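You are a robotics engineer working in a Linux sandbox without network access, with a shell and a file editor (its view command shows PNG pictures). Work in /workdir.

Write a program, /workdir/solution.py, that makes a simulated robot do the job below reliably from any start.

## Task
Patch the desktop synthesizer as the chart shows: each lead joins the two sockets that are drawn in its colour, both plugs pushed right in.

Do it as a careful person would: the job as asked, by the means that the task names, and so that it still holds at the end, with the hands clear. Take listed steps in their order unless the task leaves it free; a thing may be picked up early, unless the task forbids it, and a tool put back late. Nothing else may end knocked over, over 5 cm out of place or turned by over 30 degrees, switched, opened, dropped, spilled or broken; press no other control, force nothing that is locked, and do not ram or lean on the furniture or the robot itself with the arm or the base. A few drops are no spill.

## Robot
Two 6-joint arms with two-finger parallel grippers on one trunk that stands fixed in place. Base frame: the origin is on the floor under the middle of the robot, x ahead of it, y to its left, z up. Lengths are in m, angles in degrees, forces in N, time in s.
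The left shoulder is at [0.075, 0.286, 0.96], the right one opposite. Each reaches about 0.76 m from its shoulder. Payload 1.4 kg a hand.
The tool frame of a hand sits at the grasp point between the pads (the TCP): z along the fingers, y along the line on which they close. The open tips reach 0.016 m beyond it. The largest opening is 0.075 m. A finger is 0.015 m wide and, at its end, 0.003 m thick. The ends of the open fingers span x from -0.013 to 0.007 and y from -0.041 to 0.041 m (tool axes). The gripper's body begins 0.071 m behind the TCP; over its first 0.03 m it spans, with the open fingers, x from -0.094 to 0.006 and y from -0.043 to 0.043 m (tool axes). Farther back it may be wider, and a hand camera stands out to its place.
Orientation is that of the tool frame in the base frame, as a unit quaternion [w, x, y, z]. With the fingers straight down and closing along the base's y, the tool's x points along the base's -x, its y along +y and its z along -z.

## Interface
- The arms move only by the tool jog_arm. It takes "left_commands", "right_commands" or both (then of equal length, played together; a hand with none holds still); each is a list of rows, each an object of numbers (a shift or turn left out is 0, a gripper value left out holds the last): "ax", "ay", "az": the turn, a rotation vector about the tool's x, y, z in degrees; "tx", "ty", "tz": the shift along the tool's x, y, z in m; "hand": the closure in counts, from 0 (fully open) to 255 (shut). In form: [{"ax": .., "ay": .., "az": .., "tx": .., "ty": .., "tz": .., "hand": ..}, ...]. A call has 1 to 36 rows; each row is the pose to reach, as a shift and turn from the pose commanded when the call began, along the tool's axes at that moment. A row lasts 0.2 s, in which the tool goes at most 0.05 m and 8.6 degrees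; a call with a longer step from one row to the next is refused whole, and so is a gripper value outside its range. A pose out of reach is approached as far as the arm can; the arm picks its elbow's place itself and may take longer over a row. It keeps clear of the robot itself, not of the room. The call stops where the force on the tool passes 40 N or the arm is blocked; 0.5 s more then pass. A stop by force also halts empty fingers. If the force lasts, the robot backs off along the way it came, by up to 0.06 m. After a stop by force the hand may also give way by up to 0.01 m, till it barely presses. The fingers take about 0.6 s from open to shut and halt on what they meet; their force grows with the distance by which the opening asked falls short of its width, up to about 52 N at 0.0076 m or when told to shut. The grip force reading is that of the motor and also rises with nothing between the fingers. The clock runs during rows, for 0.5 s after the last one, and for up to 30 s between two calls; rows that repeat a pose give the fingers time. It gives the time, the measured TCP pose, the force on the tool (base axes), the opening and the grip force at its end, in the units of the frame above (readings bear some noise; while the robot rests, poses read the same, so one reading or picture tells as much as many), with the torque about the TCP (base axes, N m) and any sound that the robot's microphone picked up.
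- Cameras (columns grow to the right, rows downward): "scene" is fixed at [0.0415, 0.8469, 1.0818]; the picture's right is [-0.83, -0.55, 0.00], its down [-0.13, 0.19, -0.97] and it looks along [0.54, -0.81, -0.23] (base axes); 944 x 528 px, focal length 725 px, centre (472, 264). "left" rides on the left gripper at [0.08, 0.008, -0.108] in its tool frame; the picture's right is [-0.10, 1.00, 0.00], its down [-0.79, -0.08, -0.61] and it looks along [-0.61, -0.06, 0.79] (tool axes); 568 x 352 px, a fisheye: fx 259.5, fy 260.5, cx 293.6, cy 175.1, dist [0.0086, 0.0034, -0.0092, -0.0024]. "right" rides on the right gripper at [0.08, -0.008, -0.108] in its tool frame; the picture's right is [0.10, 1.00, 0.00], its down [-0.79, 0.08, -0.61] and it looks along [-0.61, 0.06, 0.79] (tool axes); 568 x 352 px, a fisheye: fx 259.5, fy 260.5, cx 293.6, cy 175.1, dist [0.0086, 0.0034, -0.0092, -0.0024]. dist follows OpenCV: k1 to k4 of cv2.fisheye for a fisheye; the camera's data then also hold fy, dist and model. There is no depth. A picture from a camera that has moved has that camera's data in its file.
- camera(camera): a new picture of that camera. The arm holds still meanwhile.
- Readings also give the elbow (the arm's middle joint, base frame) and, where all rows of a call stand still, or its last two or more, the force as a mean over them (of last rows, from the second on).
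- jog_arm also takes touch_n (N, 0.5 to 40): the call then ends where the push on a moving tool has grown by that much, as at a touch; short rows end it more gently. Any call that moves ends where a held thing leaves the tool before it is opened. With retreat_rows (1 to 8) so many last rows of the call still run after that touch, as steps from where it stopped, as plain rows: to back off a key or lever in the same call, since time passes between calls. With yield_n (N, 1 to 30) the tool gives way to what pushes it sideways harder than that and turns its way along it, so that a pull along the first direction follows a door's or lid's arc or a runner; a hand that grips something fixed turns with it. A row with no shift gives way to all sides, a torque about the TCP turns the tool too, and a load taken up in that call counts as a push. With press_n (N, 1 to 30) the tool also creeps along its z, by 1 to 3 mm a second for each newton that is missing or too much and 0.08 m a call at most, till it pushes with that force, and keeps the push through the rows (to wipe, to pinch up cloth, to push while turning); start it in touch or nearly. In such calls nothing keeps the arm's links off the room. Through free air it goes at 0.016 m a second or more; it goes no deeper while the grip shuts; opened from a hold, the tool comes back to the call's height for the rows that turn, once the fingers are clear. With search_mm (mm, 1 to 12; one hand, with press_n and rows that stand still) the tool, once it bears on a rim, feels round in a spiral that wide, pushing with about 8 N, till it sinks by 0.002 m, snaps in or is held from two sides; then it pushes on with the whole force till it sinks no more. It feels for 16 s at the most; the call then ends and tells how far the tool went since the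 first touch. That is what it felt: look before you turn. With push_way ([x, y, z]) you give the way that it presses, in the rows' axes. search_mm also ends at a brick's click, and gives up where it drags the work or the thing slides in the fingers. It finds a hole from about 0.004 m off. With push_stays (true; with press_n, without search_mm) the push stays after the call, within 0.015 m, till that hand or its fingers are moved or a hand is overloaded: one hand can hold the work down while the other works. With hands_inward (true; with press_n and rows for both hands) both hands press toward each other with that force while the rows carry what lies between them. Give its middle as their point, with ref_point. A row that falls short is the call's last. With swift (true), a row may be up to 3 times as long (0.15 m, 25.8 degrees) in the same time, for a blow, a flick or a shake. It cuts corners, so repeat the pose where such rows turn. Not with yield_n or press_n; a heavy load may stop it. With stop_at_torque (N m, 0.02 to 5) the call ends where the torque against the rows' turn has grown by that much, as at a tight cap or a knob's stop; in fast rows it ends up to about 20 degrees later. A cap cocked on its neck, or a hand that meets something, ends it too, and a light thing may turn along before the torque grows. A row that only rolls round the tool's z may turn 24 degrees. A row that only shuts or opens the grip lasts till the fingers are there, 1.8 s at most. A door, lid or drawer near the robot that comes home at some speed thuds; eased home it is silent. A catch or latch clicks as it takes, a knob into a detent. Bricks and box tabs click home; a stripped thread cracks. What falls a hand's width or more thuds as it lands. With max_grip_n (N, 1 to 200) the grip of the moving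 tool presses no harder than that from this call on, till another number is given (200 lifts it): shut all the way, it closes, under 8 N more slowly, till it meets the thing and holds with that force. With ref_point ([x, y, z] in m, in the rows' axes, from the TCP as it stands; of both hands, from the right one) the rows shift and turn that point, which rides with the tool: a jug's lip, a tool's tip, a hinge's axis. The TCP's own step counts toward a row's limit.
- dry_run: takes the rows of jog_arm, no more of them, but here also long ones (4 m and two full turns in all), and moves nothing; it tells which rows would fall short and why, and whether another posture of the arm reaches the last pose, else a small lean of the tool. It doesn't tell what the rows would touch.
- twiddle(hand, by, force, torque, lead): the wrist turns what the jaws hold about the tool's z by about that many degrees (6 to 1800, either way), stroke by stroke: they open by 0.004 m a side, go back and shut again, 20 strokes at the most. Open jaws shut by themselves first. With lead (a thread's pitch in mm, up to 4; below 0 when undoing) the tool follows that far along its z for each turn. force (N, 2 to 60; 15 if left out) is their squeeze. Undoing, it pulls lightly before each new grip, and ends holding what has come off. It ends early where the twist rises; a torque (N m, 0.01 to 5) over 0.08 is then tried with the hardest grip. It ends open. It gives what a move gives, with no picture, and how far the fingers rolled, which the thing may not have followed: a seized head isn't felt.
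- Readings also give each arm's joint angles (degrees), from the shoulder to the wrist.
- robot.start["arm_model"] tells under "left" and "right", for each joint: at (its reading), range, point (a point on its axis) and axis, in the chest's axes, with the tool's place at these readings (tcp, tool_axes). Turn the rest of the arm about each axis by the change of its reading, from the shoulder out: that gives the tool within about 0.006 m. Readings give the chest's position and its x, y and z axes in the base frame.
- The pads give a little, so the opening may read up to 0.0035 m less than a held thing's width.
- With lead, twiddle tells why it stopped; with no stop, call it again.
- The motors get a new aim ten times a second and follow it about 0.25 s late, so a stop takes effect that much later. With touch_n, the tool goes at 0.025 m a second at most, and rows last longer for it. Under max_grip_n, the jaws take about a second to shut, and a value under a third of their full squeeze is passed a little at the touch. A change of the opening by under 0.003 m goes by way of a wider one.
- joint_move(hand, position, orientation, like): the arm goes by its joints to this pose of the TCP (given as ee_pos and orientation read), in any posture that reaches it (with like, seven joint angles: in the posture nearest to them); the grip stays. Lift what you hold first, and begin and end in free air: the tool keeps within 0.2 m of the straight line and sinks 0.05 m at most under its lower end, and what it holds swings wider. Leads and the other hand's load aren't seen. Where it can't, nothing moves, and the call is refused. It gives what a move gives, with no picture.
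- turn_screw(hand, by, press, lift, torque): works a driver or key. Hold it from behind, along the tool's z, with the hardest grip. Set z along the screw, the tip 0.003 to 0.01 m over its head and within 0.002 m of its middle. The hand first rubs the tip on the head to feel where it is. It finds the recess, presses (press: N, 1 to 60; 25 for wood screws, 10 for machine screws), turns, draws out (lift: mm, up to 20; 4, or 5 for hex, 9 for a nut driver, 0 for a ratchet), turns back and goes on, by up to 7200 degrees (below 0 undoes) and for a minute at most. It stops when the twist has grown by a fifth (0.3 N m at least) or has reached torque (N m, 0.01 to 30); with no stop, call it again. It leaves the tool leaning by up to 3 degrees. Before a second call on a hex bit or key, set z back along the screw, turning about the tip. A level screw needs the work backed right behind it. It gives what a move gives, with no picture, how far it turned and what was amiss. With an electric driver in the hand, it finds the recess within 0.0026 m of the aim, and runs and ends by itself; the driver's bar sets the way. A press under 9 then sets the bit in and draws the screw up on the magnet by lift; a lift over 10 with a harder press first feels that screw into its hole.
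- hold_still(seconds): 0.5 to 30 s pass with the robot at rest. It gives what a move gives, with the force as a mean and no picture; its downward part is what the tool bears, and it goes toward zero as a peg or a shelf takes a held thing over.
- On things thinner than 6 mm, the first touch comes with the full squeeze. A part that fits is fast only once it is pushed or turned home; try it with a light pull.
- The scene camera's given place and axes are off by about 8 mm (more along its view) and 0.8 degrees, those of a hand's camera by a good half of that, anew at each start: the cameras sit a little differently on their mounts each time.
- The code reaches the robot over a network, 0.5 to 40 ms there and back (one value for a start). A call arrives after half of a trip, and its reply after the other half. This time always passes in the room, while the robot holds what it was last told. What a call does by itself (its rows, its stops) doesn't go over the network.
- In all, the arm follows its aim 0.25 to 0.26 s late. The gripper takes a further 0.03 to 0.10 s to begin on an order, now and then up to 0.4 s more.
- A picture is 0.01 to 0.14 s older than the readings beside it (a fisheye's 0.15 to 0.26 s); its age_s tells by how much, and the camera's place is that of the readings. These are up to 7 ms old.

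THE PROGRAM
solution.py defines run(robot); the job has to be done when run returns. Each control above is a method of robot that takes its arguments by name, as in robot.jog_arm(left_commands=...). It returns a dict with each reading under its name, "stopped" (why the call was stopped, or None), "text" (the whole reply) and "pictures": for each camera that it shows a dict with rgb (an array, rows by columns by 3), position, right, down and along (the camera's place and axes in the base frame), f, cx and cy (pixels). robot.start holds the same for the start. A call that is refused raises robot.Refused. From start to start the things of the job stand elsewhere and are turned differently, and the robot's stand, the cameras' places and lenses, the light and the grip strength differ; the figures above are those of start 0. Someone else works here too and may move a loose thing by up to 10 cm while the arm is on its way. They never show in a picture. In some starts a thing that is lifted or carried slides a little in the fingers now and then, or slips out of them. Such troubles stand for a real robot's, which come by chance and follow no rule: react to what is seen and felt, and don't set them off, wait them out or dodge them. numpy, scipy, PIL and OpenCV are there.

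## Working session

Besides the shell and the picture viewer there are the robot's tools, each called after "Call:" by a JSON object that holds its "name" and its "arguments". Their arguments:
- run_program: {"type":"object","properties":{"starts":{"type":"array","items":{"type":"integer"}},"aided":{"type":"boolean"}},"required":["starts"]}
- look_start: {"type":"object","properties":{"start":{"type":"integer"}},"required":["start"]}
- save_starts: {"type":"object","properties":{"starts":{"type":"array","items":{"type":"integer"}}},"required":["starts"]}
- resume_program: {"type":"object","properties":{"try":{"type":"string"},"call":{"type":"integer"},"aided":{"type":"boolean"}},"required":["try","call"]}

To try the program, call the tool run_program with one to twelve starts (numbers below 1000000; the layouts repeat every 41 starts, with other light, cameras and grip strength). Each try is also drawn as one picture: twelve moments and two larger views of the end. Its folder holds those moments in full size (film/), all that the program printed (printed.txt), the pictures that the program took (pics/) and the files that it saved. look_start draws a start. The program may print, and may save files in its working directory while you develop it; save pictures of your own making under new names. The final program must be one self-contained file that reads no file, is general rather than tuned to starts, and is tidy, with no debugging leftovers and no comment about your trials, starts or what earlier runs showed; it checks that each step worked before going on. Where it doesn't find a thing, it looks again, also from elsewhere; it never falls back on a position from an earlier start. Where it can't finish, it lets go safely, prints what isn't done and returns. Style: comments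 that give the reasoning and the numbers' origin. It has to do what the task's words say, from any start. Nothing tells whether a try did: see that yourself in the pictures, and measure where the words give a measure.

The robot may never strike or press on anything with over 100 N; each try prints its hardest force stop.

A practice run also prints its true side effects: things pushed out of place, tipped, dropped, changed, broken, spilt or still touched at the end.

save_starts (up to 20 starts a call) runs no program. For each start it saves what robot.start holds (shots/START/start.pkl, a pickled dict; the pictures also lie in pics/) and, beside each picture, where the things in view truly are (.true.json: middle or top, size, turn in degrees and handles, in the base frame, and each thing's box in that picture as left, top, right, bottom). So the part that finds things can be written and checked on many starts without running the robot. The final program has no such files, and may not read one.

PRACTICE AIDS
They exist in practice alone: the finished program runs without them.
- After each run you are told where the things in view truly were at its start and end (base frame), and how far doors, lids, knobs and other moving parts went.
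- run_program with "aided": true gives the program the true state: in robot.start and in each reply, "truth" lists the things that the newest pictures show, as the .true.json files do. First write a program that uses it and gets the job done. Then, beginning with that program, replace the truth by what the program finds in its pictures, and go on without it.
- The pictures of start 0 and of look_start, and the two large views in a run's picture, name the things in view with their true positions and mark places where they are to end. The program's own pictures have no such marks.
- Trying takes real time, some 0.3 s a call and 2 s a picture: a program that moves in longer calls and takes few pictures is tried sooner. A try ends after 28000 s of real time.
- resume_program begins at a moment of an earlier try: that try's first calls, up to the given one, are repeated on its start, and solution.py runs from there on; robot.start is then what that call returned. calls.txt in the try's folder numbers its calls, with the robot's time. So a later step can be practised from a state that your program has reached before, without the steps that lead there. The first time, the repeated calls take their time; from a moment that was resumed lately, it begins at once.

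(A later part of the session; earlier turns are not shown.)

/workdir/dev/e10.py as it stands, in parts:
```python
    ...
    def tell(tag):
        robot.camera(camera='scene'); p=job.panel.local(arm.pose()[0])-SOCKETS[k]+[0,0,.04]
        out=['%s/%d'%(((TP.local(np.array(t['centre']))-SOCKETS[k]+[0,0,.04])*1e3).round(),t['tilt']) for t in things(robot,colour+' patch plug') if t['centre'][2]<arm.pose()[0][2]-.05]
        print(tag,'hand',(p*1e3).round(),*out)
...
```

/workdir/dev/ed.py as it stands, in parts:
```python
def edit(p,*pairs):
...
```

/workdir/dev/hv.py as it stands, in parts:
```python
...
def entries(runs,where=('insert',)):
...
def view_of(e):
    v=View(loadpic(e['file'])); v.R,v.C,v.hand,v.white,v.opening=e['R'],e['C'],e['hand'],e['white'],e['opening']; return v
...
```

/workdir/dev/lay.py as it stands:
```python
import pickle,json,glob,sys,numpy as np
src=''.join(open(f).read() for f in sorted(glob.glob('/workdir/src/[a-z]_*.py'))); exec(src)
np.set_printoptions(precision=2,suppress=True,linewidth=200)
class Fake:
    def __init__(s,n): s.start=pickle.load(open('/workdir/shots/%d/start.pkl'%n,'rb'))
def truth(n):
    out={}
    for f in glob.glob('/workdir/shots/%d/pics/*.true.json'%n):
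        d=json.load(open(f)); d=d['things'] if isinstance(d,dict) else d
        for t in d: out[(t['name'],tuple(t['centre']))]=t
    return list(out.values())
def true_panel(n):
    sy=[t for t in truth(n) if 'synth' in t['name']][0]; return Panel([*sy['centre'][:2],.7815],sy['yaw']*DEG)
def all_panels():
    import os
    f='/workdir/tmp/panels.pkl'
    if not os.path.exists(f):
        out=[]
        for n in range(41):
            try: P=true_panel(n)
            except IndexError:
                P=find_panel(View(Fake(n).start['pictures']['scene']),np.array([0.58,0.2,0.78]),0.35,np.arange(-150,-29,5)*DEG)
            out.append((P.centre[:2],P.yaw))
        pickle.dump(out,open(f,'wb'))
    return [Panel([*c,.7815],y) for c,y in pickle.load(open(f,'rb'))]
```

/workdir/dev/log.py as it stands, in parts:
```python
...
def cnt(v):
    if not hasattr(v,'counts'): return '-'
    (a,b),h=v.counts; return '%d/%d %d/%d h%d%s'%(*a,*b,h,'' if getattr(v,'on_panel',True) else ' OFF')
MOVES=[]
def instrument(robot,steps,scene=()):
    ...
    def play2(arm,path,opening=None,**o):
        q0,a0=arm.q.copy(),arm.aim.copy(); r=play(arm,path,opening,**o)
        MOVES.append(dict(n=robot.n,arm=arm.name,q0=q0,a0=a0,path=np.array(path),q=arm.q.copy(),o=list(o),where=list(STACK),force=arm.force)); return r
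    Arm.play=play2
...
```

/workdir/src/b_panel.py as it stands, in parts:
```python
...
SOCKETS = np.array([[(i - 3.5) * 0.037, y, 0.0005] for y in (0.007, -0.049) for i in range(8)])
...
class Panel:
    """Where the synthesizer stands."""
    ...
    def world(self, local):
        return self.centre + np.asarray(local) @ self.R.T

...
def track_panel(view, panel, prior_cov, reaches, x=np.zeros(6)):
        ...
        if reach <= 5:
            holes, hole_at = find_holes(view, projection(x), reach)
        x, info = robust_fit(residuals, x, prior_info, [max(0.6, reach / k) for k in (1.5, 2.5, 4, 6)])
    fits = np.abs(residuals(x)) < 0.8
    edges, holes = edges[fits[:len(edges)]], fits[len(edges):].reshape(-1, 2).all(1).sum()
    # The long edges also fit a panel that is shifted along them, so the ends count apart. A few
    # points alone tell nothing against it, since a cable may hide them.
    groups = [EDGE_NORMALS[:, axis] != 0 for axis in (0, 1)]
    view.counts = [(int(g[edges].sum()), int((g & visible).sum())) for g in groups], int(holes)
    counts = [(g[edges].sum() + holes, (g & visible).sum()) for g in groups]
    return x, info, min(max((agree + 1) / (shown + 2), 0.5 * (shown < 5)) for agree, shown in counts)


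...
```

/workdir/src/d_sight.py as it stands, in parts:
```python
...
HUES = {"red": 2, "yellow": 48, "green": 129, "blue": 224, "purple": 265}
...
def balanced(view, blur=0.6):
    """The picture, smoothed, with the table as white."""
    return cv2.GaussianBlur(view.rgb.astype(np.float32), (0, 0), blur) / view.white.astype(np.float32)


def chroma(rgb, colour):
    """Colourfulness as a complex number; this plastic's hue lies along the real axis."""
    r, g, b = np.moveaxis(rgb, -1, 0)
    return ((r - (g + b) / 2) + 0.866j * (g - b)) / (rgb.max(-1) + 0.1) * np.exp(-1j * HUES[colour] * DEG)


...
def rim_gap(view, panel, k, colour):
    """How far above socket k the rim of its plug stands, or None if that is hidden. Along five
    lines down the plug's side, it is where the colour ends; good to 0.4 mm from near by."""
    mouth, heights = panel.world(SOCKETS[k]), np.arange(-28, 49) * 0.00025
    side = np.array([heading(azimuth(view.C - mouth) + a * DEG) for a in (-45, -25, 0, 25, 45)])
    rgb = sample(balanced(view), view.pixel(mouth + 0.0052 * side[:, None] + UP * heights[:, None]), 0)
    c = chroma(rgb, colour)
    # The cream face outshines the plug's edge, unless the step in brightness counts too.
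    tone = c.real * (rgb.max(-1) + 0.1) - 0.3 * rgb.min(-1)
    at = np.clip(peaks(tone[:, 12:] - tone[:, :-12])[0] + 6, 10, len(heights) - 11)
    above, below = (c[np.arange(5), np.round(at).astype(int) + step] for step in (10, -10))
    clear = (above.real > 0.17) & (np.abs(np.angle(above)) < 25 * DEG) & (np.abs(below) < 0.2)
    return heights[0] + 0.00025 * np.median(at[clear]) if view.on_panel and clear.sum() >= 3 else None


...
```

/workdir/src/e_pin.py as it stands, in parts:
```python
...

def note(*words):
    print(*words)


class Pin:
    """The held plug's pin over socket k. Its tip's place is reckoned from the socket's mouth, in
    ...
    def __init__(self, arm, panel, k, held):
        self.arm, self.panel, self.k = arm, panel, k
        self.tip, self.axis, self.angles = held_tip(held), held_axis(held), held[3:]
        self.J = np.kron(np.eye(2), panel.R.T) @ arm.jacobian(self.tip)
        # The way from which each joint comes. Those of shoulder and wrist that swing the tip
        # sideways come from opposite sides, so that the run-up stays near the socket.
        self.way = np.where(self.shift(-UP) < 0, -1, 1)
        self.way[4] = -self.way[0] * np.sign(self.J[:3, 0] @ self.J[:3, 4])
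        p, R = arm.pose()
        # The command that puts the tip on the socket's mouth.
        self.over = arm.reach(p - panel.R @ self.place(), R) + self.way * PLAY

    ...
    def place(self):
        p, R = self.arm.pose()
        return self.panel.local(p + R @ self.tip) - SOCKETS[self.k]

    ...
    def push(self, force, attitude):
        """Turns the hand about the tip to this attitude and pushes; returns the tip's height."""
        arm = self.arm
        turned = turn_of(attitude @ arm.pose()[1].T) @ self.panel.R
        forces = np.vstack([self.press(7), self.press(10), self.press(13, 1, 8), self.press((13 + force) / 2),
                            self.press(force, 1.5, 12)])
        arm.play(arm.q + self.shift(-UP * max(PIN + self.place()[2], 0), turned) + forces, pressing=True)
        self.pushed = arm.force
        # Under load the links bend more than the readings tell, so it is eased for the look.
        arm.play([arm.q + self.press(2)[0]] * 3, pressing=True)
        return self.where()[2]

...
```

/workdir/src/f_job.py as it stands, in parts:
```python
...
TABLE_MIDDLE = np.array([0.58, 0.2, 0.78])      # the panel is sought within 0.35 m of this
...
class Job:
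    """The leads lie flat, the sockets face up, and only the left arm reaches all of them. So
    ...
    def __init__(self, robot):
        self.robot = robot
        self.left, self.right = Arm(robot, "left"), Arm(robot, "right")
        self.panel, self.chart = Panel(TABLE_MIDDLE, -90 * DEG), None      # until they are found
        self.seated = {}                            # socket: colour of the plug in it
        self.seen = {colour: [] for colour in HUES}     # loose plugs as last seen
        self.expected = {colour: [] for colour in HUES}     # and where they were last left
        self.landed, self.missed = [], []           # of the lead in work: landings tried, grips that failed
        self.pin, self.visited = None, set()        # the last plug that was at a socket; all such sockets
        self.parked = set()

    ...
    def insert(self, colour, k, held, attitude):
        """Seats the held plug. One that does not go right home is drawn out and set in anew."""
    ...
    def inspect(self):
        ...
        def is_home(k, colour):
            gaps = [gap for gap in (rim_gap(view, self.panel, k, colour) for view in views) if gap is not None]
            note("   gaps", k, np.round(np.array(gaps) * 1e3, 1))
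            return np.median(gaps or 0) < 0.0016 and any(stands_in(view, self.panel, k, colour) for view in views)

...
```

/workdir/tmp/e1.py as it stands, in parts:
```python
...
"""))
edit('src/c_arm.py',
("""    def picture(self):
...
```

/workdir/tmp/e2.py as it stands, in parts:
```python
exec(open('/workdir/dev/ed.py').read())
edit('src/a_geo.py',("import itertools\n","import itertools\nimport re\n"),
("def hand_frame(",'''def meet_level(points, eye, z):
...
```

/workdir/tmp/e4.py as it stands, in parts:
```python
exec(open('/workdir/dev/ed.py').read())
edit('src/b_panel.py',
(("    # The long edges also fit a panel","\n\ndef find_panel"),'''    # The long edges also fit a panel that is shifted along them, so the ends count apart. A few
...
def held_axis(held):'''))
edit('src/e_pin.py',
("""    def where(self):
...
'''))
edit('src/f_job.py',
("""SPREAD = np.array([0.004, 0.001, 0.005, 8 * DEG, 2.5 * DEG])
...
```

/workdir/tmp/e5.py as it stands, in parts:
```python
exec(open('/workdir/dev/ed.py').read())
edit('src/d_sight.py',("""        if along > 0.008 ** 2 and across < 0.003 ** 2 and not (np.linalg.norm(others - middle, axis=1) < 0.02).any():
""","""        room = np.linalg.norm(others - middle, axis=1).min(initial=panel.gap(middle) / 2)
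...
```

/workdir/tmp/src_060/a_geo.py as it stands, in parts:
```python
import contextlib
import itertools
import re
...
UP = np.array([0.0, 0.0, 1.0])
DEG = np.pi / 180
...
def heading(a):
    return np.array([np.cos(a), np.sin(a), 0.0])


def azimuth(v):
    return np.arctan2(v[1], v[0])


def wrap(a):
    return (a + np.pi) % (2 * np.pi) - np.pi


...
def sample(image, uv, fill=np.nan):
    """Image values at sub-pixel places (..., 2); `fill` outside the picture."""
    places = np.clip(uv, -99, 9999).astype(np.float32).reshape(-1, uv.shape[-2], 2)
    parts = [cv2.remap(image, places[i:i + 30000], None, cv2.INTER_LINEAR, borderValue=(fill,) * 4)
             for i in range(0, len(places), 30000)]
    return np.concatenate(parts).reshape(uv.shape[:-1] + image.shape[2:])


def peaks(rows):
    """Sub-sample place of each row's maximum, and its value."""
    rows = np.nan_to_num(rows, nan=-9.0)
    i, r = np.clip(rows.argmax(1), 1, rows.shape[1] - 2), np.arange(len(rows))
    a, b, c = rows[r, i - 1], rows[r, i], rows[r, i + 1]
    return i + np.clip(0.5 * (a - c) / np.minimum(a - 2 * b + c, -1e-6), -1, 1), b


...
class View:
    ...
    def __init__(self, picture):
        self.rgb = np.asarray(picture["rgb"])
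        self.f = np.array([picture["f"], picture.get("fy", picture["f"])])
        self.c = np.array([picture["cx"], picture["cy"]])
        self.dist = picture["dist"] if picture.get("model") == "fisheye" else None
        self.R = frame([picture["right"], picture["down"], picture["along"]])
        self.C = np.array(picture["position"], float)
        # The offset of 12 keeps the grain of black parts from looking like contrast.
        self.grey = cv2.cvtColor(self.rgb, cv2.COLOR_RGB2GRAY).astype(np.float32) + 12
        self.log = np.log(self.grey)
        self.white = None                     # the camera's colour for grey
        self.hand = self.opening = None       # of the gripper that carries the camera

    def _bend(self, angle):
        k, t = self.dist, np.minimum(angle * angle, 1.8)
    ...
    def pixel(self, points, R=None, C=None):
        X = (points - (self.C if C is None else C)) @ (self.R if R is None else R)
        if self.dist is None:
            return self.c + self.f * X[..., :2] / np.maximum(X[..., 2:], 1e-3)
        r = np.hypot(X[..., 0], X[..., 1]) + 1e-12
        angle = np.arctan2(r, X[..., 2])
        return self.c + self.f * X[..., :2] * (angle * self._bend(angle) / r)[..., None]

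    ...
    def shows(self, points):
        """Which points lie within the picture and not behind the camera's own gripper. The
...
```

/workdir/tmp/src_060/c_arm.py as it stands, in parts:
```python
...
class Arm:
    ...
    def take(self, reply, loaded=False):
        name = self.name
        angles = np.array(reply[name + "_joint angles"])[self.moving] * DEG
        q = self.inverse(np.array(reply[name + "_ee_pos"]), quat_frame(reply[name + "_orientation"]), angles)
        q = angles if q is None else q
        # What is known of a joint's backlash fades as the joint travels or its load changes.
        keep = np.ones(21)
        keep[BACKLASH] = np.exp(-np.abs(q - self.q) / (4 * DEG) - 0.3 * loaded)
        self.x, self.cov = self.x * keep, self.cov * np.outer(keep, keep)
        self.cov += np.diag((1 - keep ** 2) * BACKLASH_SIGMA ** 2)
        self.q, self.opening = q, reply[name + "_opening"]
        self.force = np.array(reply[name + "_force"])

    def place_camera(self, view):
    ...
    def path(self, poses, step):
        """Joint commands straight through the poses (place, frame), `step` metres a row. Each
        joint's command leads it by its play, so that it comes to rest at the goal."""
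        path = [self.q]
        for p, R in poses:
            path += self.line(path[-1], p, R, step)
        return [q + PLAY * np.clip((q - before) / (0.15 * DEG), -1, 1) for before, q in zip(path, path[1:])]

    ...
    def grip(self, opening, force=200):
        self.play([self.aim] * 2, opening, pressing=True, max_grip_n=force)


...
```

View /workdir/tmp/a.png

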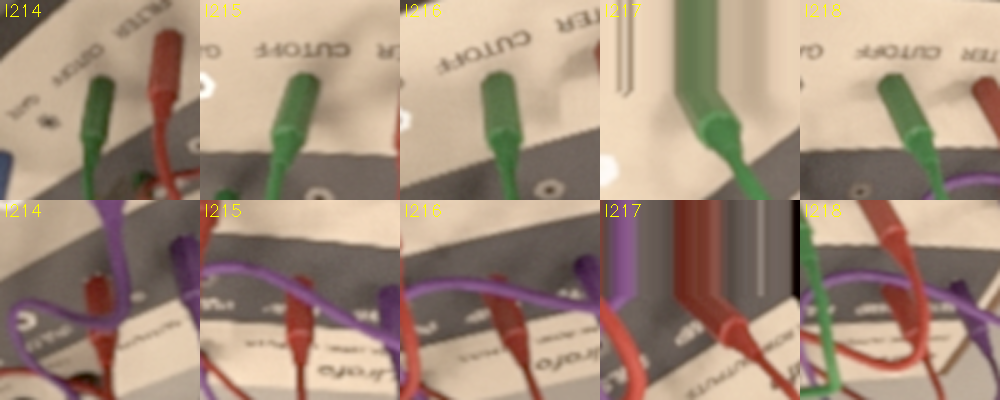

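```bash
cd /workdir/dev; cat hv.py | head -30; cat > gp.py <<'E'
from hv import *
def dbg(view,panel,k,colour):
    mouth, heights = panel.world(SOCKETS[k]), np.arange(-28, 49) * 0.00025
    side = np.array([heading(azimuth(view.C - mouth) + a * DEG) for a in (-45, -25, 0, 25, 45)])
    rgb = sample(balanced(view), view.pixel(mouth + 0.0052 * side[:, None] + UP * heights[:, None]), 0)
    c = chroma(rgb, colour)
    tone = c.real * (rgb.max(-1) + 0.1) - 0.3 * rgb.min(-1)
    at = np.clip(peaks(tone[:, 12:] - tone[:, :-12])[0] + 6, 10, len(heights) - 11)
    above, below = (c[np.arange(5), np.round(at).astype(int) + step] for step in (10, -10))
    print(k,colour,'gap',(heights[0]*1e3+.25*at).round(1),'re',above.real.round(2),'ang',(np.angle(above)/DEG).round(),'below',np.abs(below).round(2),view.shows(mouth[None]))
for run in sys.argv[1:]:
    E=entries([run],None)
    for e in [e for e in E if 'inspect' in e['where']][:5]:
        v=view_of(e); P=Panel(*e['panel']); dbg(v,P,11,'green')
E
python3 gp.py 062_start48 062_start51 062_start71
```

```text
from lay import *
from u import loadpic, sheet, plots
import os
def entries(runs,where=('insert',)):
    out=[]
    for r in runs:
        for d in sorted(glob.glob('/workdir/runs/%s*'%r)):
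            if not os.path.exists(d+'/log.pkl'): continue
            L=pickle.load(open(d+'/log.pkl','rb')); fs={a:sorted(glob.glob(d+'/pics/*_%s.png'%a),key=lambda f:int(os.path.basename(f).split('_')[0])) for a in ('left','right')}
            for e in L:
                if where and not (e.get('where') and e['where'][-1] in where): continue
                a,i=e['tag']; f=fs[a][i-1+(len(fs[a])>0 and os.path.basename(fs[a][0]).startswith('000'))] if i<=len(fs[a]) else None
                if f: e['file']=f; e['run']=os.path.basename(d); out.append(e)
    return out
def view_of(e):
    v=View(loadpic(e['file'])); v.R,v.C,v.hand,v.white,v.opening=e['R'],e['C'],e['hand'],e['white'],e['opening']; return v
if __name__=='__main__':
    E=entries([sys.argv[1]],None); want=list(map(int,sys.argv[2:])); ims=[]
    for e in E:
        if e['tag'][0]=='left' and e['tag'][1] in want:
            v=view_of(e); im=v.rgb[105:255,255:325,::-1]; im=(255*(im/255.)**.55).astype(np.uint8); im=cv2.resize(im,None,fx=3.5,fy=3.5,interpolation=cv2.INTER_CUBIC)
            cv2.putText(im,str(e['tag'][1]),(4,16),0,.55,(0,255,255),1); ims.append(im)
    sheet(ims,6,'/workdir/tmp/a.png')
11 green gap [0.2 0.3 0.4 0.4 0.4] re [0.16 0.23 0.29 0.28 0.2 ] ang [-54. -46. -35. -39. -43.] below [0.1  0.1  0.11 0.1  0.09] [ True]
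11 green gap [-0.3  0.3  0.6  0.7  0.5] re [0.18 0.27 0.34 0.33 0.23] ang [-50. -37. -18. -21. -30.] below [0.11 0.11 0.1  0.09 0.09] [ True]
11 green gap [-0.  -0.1  0.2  0.3  1. ] re [0.24 0.28 0.29 0.24 0.22] ang [-30. -25. -29. -32. -34.] below [0.08 0.08 0.07 0.08 0.07] [ True]
11 green gap [9.5 9.5 9.5 7.4 5.5] re [0.25 0.27 0.3  0.27 0.17] ang [-19. -15. -14. -19. -33.] below [0.   0.   0.   0.   0.15] [False]
11 green gap [ 0.3  0.5 -0.1  0.2 -0.4] re [0.22 0.28 0.3  0.3  0.22] ang [-37. -24. -27. -22. -35.] below [0.06 0.06 0.06 0.05 0.06] [ True]
11 green gap [ 0.9 -0.1  0.5  0.1  0.8] re [0.21 0.27 0.36 0.27 0.24] ang [-54. -43. -27. -43. -42.] below [0.1  0.13 0.14 0.11 0.1 ] [ True]
11 green gap [-0.8 -0.   0.4 -1.   0.2] re [0.2  0.26 0.3  0.2  0.21] ang [-50. -34. -29. -39. -34.] below [0.13 0.12 0.1  0.11 0.11] [ True]
11 green gap [ 0.   0.2  0.2 -0.4 -0.4] re [0.21 0.27 0.29 0.24 0.22] ang [-44. -38. -27. -36. -40.] below [0.07 0.06 0.06 0.07 0.06] [ True]
11 green gap [ 0.2  0.1  0.2 -0.1 -0.1] re [0.26 0.3  0.29 0.26 0.23] ang [-29. -28. -26. -34. -41.] below [0.07 0.06 0.07 0.07 0.06] [ True]
11 green gap [-0.   0.   0.2  0.1 -0.4] re [0.2  0.28 0.31 0.32 0.24] ang [-53. -41. -29. -28. -40.] below [0.06 0.06 0.06 0.07 0.11] [ True]
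11 green gap [0.1 0.1 0.1 0.3 0. ] re [0.2  0.23 0.25 0.29 0.2 ] ang [-46. -39. -41. -28. -35.] below [0.12 0.11 0.11 0.11 0.11] [ True]
11 green gap [ 0.1 -0.2  0.4  0.4  0.1] re [0.22 0.28 0.37 0.33 0.23] ang [-39. -25. -14. -19. -29.] below [0.12 0.12 0.11 0.1  0.1 ] [ True]
11 green gap [0.2 0.1 0.4 0.3 0.1] re [0.22 0.27 0.3  0.27 0.22] ang [-28. -26. -20. -27. -33.] below [0.07 0.07 0.07 0.07 0.07] [ True]
11 green gap [1.5 1.3 1.  0.2 0.4] re [0.21 0.28 0.29 0.23 0.19] ang [-28. -21. -21. -31. -35.] below [0.13 0.14 0.07 0.07 0.07] [False]
11 green gap [ 0.4  0.4  0.1  0.1 -0.4] re [0.22 0.27 0.29 0.31 0.24] ang [-34. -27. -23. -25. -34.] below [0.06 0.06 0.06 0.07 0.09] [ True]
```

```bash
cd /workdir/dev; cat > gp.py <<'E'
from hv import *
def both(view,panel,k,colour):
    mouth, heights = panel.world(SOCKETS[k]), np.arange(-28, 49) * 0.00025
    side = np.array([heading(azimuth(view.C - mouth) + a * DEG) for a in (-45, -25, 0, 25, 45)])
    rgb = sample(balanced(view), view.pixel(mouth + 0.0052 * side[:, None] + UP * heights[:, None]), 0)
    c = chroma(rgb, colour)
    tone = c.real * (rgb.max(-1) + 0.1) - 0.3 * rgb.min(-1)
    at = np.clip(peaks(tone[:, 12:] - tone[:, :-12])[0] + 6, 10, len(heights) - 11)
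    above, below = (c[np.arange(5), np.round(at).astype(int) + step] for step in (10, -10))
    near=np.abs(np.angle(above))<=np.min([np.abs(wrap(np.angle(above)+(HUES[colour]-h)*DEG)) for h in HUES.values()],0)+1e-6
    out=[]
    for hue in (np.abs(np.angle(above)) < 25 * DEG, near):
        clear = (above.real > 0.17) & hue & (np.abs(below) < 0.2)
        out.append(-7+.25*np.median(at[clear]) if clear.sum()>=3 else np.nan)
    return out
res={}
for run in sys.argv[1:]:
    E=entries([run],None)
    for e in [e for e in E if e['where'] and e['where'][-1] in('inspect','insert','plug_in','grip_standing')]:
        v=view_of(e); P=Panel(*e['panel'])
        for k,c in e['seated'].items():
            m=P.world(SOCKETS[k])
            if v.shows(m[None])[0] and np.linalg.norm(m-v.C)<.3: res.setdefault((k,c,'inspect' in e['where']),[]).append(both(v,P,k,c))
for key,r in sorted(res.items()):
    r=np.array(r)
    if key[2]: print(key,len(r),*['| n %d med %.1f max %.1f >1.6: %d'%(np.isfinite(r[:,i]).sum(),np.nanmedian(r[:,i]),np.nanmax(r[:,i]),(r[:,i]>1.6).sum()) for i in (0,1)])
r=np.vstack([r for k,r in res.items() if not k[2]]); print(len(r),*['| n %d med %.1f max %.1f >1.6: %d'%(np.isfinite(r[:,i]).sum(),np.nanmedian(r[:,i]),np.nanmax(r[:,i]),(r[:,i]>1.6).sum()) for i in (0,1)])
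E
python3 gp.py 062
```

```text
(0, 'purple', True) 24 | n 24 med 0.4 max 0.8 >1.6: 0 | n 24 med 0.4 max 0.8 >1.6: 0
(1, 'red', True) 26 | n 13 med 0.3 max 0.9 >1.6: 0 | n 13 med 0.3 max 0.9 >1.6: 0
(4, 'green', True) 33 | n 27 med 0.5 max 1.0 >1.6: 0 | n 27 med 0.5 max 1.0 >1.6: 0
(5, 'yellow', True) 32 | n 30 med 0.3 max 0.8 >1.6: 0 | n 30 med 0.3 max 0.8 >1.6: 0
(6, 'blue', True) 26 | n 22 med 0.4 max 1.1 >1.6: 0 | n 22 med 0.4 max 1.1 >1.6: 0
(8, 'purple', True) 23 | n 11 med 0.4 max 0.8 >1.6: 0 | n 23 med 0.3 max 0.8 >1.6: 0
(10, 'red', True) 31 | n 31 med 0.2 max 0.7 >1.6: 0 | n 31 med 0.2 max 0.7 >1.6: 0
(11, 'green', True) 32 | n 5 med 0.1 max 0.4 >1.6: 0 | n 29 med 0.1 max 0.6 >1.6: 0
(13, 'blue', True) 29 | n 28 med 0.5 max 1.2 >1.6: 0 | n 28 med 0.5 max 1.2 >1.6: 0
(14, 'yellow', True) 28 | n 24 med 0.2 max 0.6 >1.6: 0 | n 24 med 0.2 max 0.6 >1.6: 0
828 | n 685 med 0.2 max 8.0 >1.6: 2 | n 739 med 0.2 max 8.0 >1.6: 2
```

```bash
cd /workdir; cp -r src tmp/src_062; cat dev/ed.py; sed -n 80,200p dev/log.py; cat dev/harness.py
```

```text
def edit(p,*pairs):
    p='/workdir/'+p; s=open(p).read()
    for a,b in pairs:
        if isinstance(a,tuple):
            i=s.index(a[0]); j=s.index(a[1],i) if a[1] else len(s); s=s[:i]+b+s[j:]
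        else:
            assert a in s,(p,a); s=s.replace(a,b)
    open(p,'w').write(s)
        setattr(Job,name,g)
    for n in ('look',)+tuple(steps): wrapm(n)
    fh=find_held_plug
    def fh2(*a):
        r=fh(*a); print('      held',(r[0][:3]*1e3).round(1),(r[0][3:]/DEG).round(1),'score %.2f'%r[1]); return r
    globals()['find_held_plug']=fh2
def restore(robot):
    j,i=pickle.loads(zlib.decompress(base64.b64decode(STATE))); INFO.update(thaw(i,robot)); robot.n=STATE_N
    return thaw(j,robot)
def save():
    pickle.dump(LOG,open('log.pkl','wb')); pickle.dump(CK,open('ck.pkl','wb')); pickle.dump(MOVES,open('moves.pkl','wb'))
STEPS=('pick','lay','lay_down','fetch','tip_up','insert','overview','plug_in','put_down','unplug','inspect','grip_standing')


# ======== development harness
real_run = run
import pickle, traceback, time, copyreg
np.set_printoptions(precision=3, suppress=True, linewidth=200)
class Spy:
    Refused = Exception
    def __init__(s, robot):
        s._r = robot; s.start = robot.start; s.n = 0; s.truth = robot.start.get('truth'); s.Refused = robot.Refused; s.pics = 2; s.last = {}
    def __getattr__(s, k):
        if k.startswith('_'): raise AttributeError(k)
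        def f(**kw):
            r = getattr(s._r, k)(**kw)
            if k=='dry_run':
                s.n += 1
                if 'every row is in reach' not in r['text']: print('   |#%d dry'%s.n, r['text'][:150].replace('\n',' '))
                return r
            s.n += 1; s.last.update(r)
            if r.get('truth'): s.truth = r['truth']
            for l in r['text'].split('\n'):
                if not l.startswith(('t:', 'left_', 'right_', 'chest', 'taken', 'stops so far', 'left joints', 'right joints')): print('   |#%d' % s.n, l[:300])
            return r
        return f
    def __reduce__(s): return (dict, ())
def things(spy, name):
    T = spy.truth; T = T['things'] if isinstance(T, dict) else T
    return [t for t in T if name in t['name']]
def run(robot):
    spy = Spy(robot)
    try: experiment(spy)
    except Exception: print('\n'.join(l for l in traceback.format_exc().split('\n') if l.strip(' ~^'))[-500:])
    save()
    print('calls', spy.n); print(' ' * 2500)
```

```bash
cd /workdir; cat > tmp/e.py <<'E'
import sys,re; sys.path.insert(0,'/workdir/dev')
from ed import edit
edit('src/e_pin.py',('def note(*words):\n    print(*words)\n\n\n',''),('        self.pushed = arm.force\n',''))
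edit('src/b_panel.py',('    view.counts = [(int(g[edges].sum()), int((g & visible).sum())) for g in groups], int(holes)\n',''))
edit('src/c_arm.py',('        self.force = np.array(reply[name + "_force"])\n',''))
for f in ('e_pin','f_job'):
    p='/workdir/src/%s.py'%f; s=open(p).read()
    s=re.sub(r'(?m)^ +note\(.*\n','',s); open(p,'w').write(s)
edit('src/d_sight.py',('''    clear = (above.real > 0.17) & (np.abs(np.angle(above)) < 25 * DEG) & (np.abs(below) < 0.2)
''','''    # Light from the face shifts the plug's hue, so it only has to be nearer than any other lead's.
    hue_error = np.abs(wrap(np.angle(above)[:, None] + (HUES[colour] - np.array(list(HUES.values()))) * DEG))
    clear = (above.real > 0.17) & (hue_error.argmin(1) == list(HUES).index(colour)) & (np.abs(below) < 0.2)
'''))
edit('src/f_job.py',('''            gaps = [gap for gap in (rim_gap(view, self.panel, k, colour) for view in views) if gap is not None]
''','''            mouth = self.panel.world(SOCKETS[k])
            gaps = [rim_gap(view, self.panel, k, colour) for view in views if view.shows(mouth)]
            gaps = [gap for gap in gaps if gap is not None]
'''))
edit('src/a_geo.py',('import contextlib\n','''"""Patches the desktop synthesizer as its chart shows.

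The fixed camera finds the panel and reads the chart. The hand cameras calibrate the arms on the
panel and guide every grip. Each plug is picked up where it lies, tipped upright between the
fingers, felt into its socket and pushed until it snaps in. Then the gap under its rim is measured,
and once more when all are in. A step that fails raises Trouble, and the lead is looked for anew.

Lengths are in m, forces in N and angles in radians, unless they are multiplied by DEG."""

import contextlib
'''))
edit('dev/log.py',(',force=arm.force',''),('''    fh=find_held_plug
''','''    def tell(cls,name,text):
        f=getattr(cls,name)
        def g(self,*a):
            r=f(self,*a); print('      '+text(self,r,*a)); return r
        setattr(cls,name,g)
    tell(Pin,'hover',lambda s,r,*a:'hover %s'%(r*1e3).round(1))
    tell(Pin,'land',lambda s,r,*a:'landed %s'%(r*1e3).round(1))
    tell(Pin,'push',lambda s,r,*a:'pushed %.0f depth %s'%(a[0],(s.place()*1e3).round(1)))
    tell(Pin,'let_go',lambda s,r,*a:'gap %s'%(None if r is None else round(r*1e3,1)))
    tell(Pin,'draw_out',lambda s,r,*a:'drawn out')
    mp=Job.move_panel
    def mp2(self,seen,e):
        p=self.panel; r=mp(self,seen,e)
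        if self.panel is not p: print('panel moved',self.panel.centre-p.centre)
        return r
    Job.move_panel=mp2
    rg=rim_gap
    def rg2(v,p,k,c):
        r=rg(v,p,k,c)
        if STACK[-1:]==['inspect'] and r is not None and r>.0013: print('   gaps',k,round(r*1e3,1))
        return r
    globals()['rim_gap']=rg2
    fh=find_held_plug
'''),("    if not hasattr(v,'counts'): return '-'\n","    if not hasattr(v,'counts'): return {None:'-',True:'on',False:'OFF'}[getattr(v,'on_panel',None)]\n"))
E
python3 tmp/e.py; grep -n "\.force\|note(\|print(" src/*.py; dev/build.sh; python3 dev/names.py | grep -v "unused local"; python3 dev/smoke.py | tail -2; awk 'length>120' solution.py; wc solution.py; grep -n "def overview" -B3 -A0 solution.py | head; grep -n "def survey" -A16 solution.py | tail -6; grep -n "def inspect" -A20 solution.py
```

```text
src/f_job.py:739:        print("Stopped:", why)
src/f_job.py:742:        print("Not done: these leads are not patched:", ", ".join(job.undone()))
src/f_job.py:744:        print("Done: all five leads are patched as the chart shows.")
never used: []
   0.012 0 None   0.012 180 None   0.02 0 None   0.02 180 [ 0.35  0.14 -0.93]   0.03 0 [ 0.24 -0.05 -0.97]   0.03 180 [ 0.14  0.21 -0.97]   0.05 0 [ 0.05 -0.13 -0.99]   0.05 180 [-0.05  0.13 -0.99]
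[0.25 0.53 0.75] [0.26 0.53 0.76] [0.26 0.53 0.82] 4 0.2s
 1919 13174 98568 solution.py
1322-            self.seen[colour] = found
1323-        return found
1324-
1325:    def overview(self, arm, target):
1416-        for colour in HUES if view else ():
1417-            self.note_plugs(view, colour)
1418-
1419-    # -- picking up and putting down
1420-
1421-    def hand_is_clear(self, p, R):
1863:    def inspect(self):
1864-        """Looks along the panel from several sides, and forgets the plugs that stand there no more
1865-        or have risen. From so far off, the gap under a rim is good to 1.5 mm."""
1866-        arm, views = self.left, []
1867-        for x, swivel in ((-0.1, -25), (-0.1, 20), (0.0, 0), (0.08, -20), (0.08, 25)):
1868-            pose = self.view_pose(arm, self.panel.world([x, -0.02, 0.01]), 0.22, swivel * DEG, 25 * DEG)
1869-            if pose is not None:
1870-                self.travel(arm, *pose, opening=OPEN)
1871-                views.append(self.look(arm))
1872-
1873-        def is_home(k, colour):
1874-            mouth = self.panel.world(SOCKETS[k])
1875-            gaps = [rim_gap(view, self.panel, k, colour) for view in views if view.shows(mouth)]
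1876-            gaps = [gap for gap in gaps if gap is not None]
1877-            return np.median(gaps or 0) < 0.0016 and any(stands_in(view, self.panel, k, colour) for view in views)
1878-
1879-        self.seated = {k: colour for k, colour in self.seated.items() if is_home(k, colour)}
1880-
1881-    def run(self):
1882-        self.survey()
1883-
```

```bash
cd /workdir; cat > tmp/e.py <<'E'
import sys,re; sys.path.insert(0,'/workdir/dev')
from ed import edit
edit('src/a_geo.py',('angles in radians, unless they are multiplied by DEG.','angles in radians; a factor DEG marks those given in degrees.'),
('''        self.hand = self.opening = None       # of the gripper that carries the camera
''','''        self.hand = self.opening = None       # of the gripper that carries the camera
        self.on_panel = None                  # whether it agrees with the panel's place, if it can tell
'''))
edit('src/e_pin.py',('self.arm, self.panel, self.k = arm, panel, k\n','self.arm, self.panel, self.k, self.view = arm, panel, k, None\n'))
edit('src/f_job.py',('''        self.panel, self.chart = Panel(TABLE_MIDDLE, -90 * DEG), None      # until they are found
''','''        self.panel, self.chart, self.map = Panel(TABLE_MIDDLE, -90 * DEG), None, None      # until they are found
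'''))
E
python3 tmp/e.py; dev/build.sh; python3 dev/names.py | grep -v "unused local"; python3 dev/smoke.py | tail -1; awk 'length>120' solution.py; head -14 solution.py; cp solution.py tmp/final_063.py
```

```text
never used: []
[0.25 0.53 0.75] [0.26 0.53 0.76] [0.26 0.53 0.82] 4 0.2s
"""Patches the desktop synthesizer as its chart shows.

The fixed camera finds the panel and reads the chart. The hand cameras calibrate the arms on the
panel and guide every grip. Each plug is picked up where it lies, tipped upright between the
fingers, felt into its socket and pushed until it snaps in. Then the gap under its rim is measured,
and once more when all are in. A step that fails raises Trouble, and the lead is looked for anew.

Lengths are in m, forces in N and angles in radians; a factor DEG marks those given in degrees."""

import contextlib
import itertools
import re

import cv2
```

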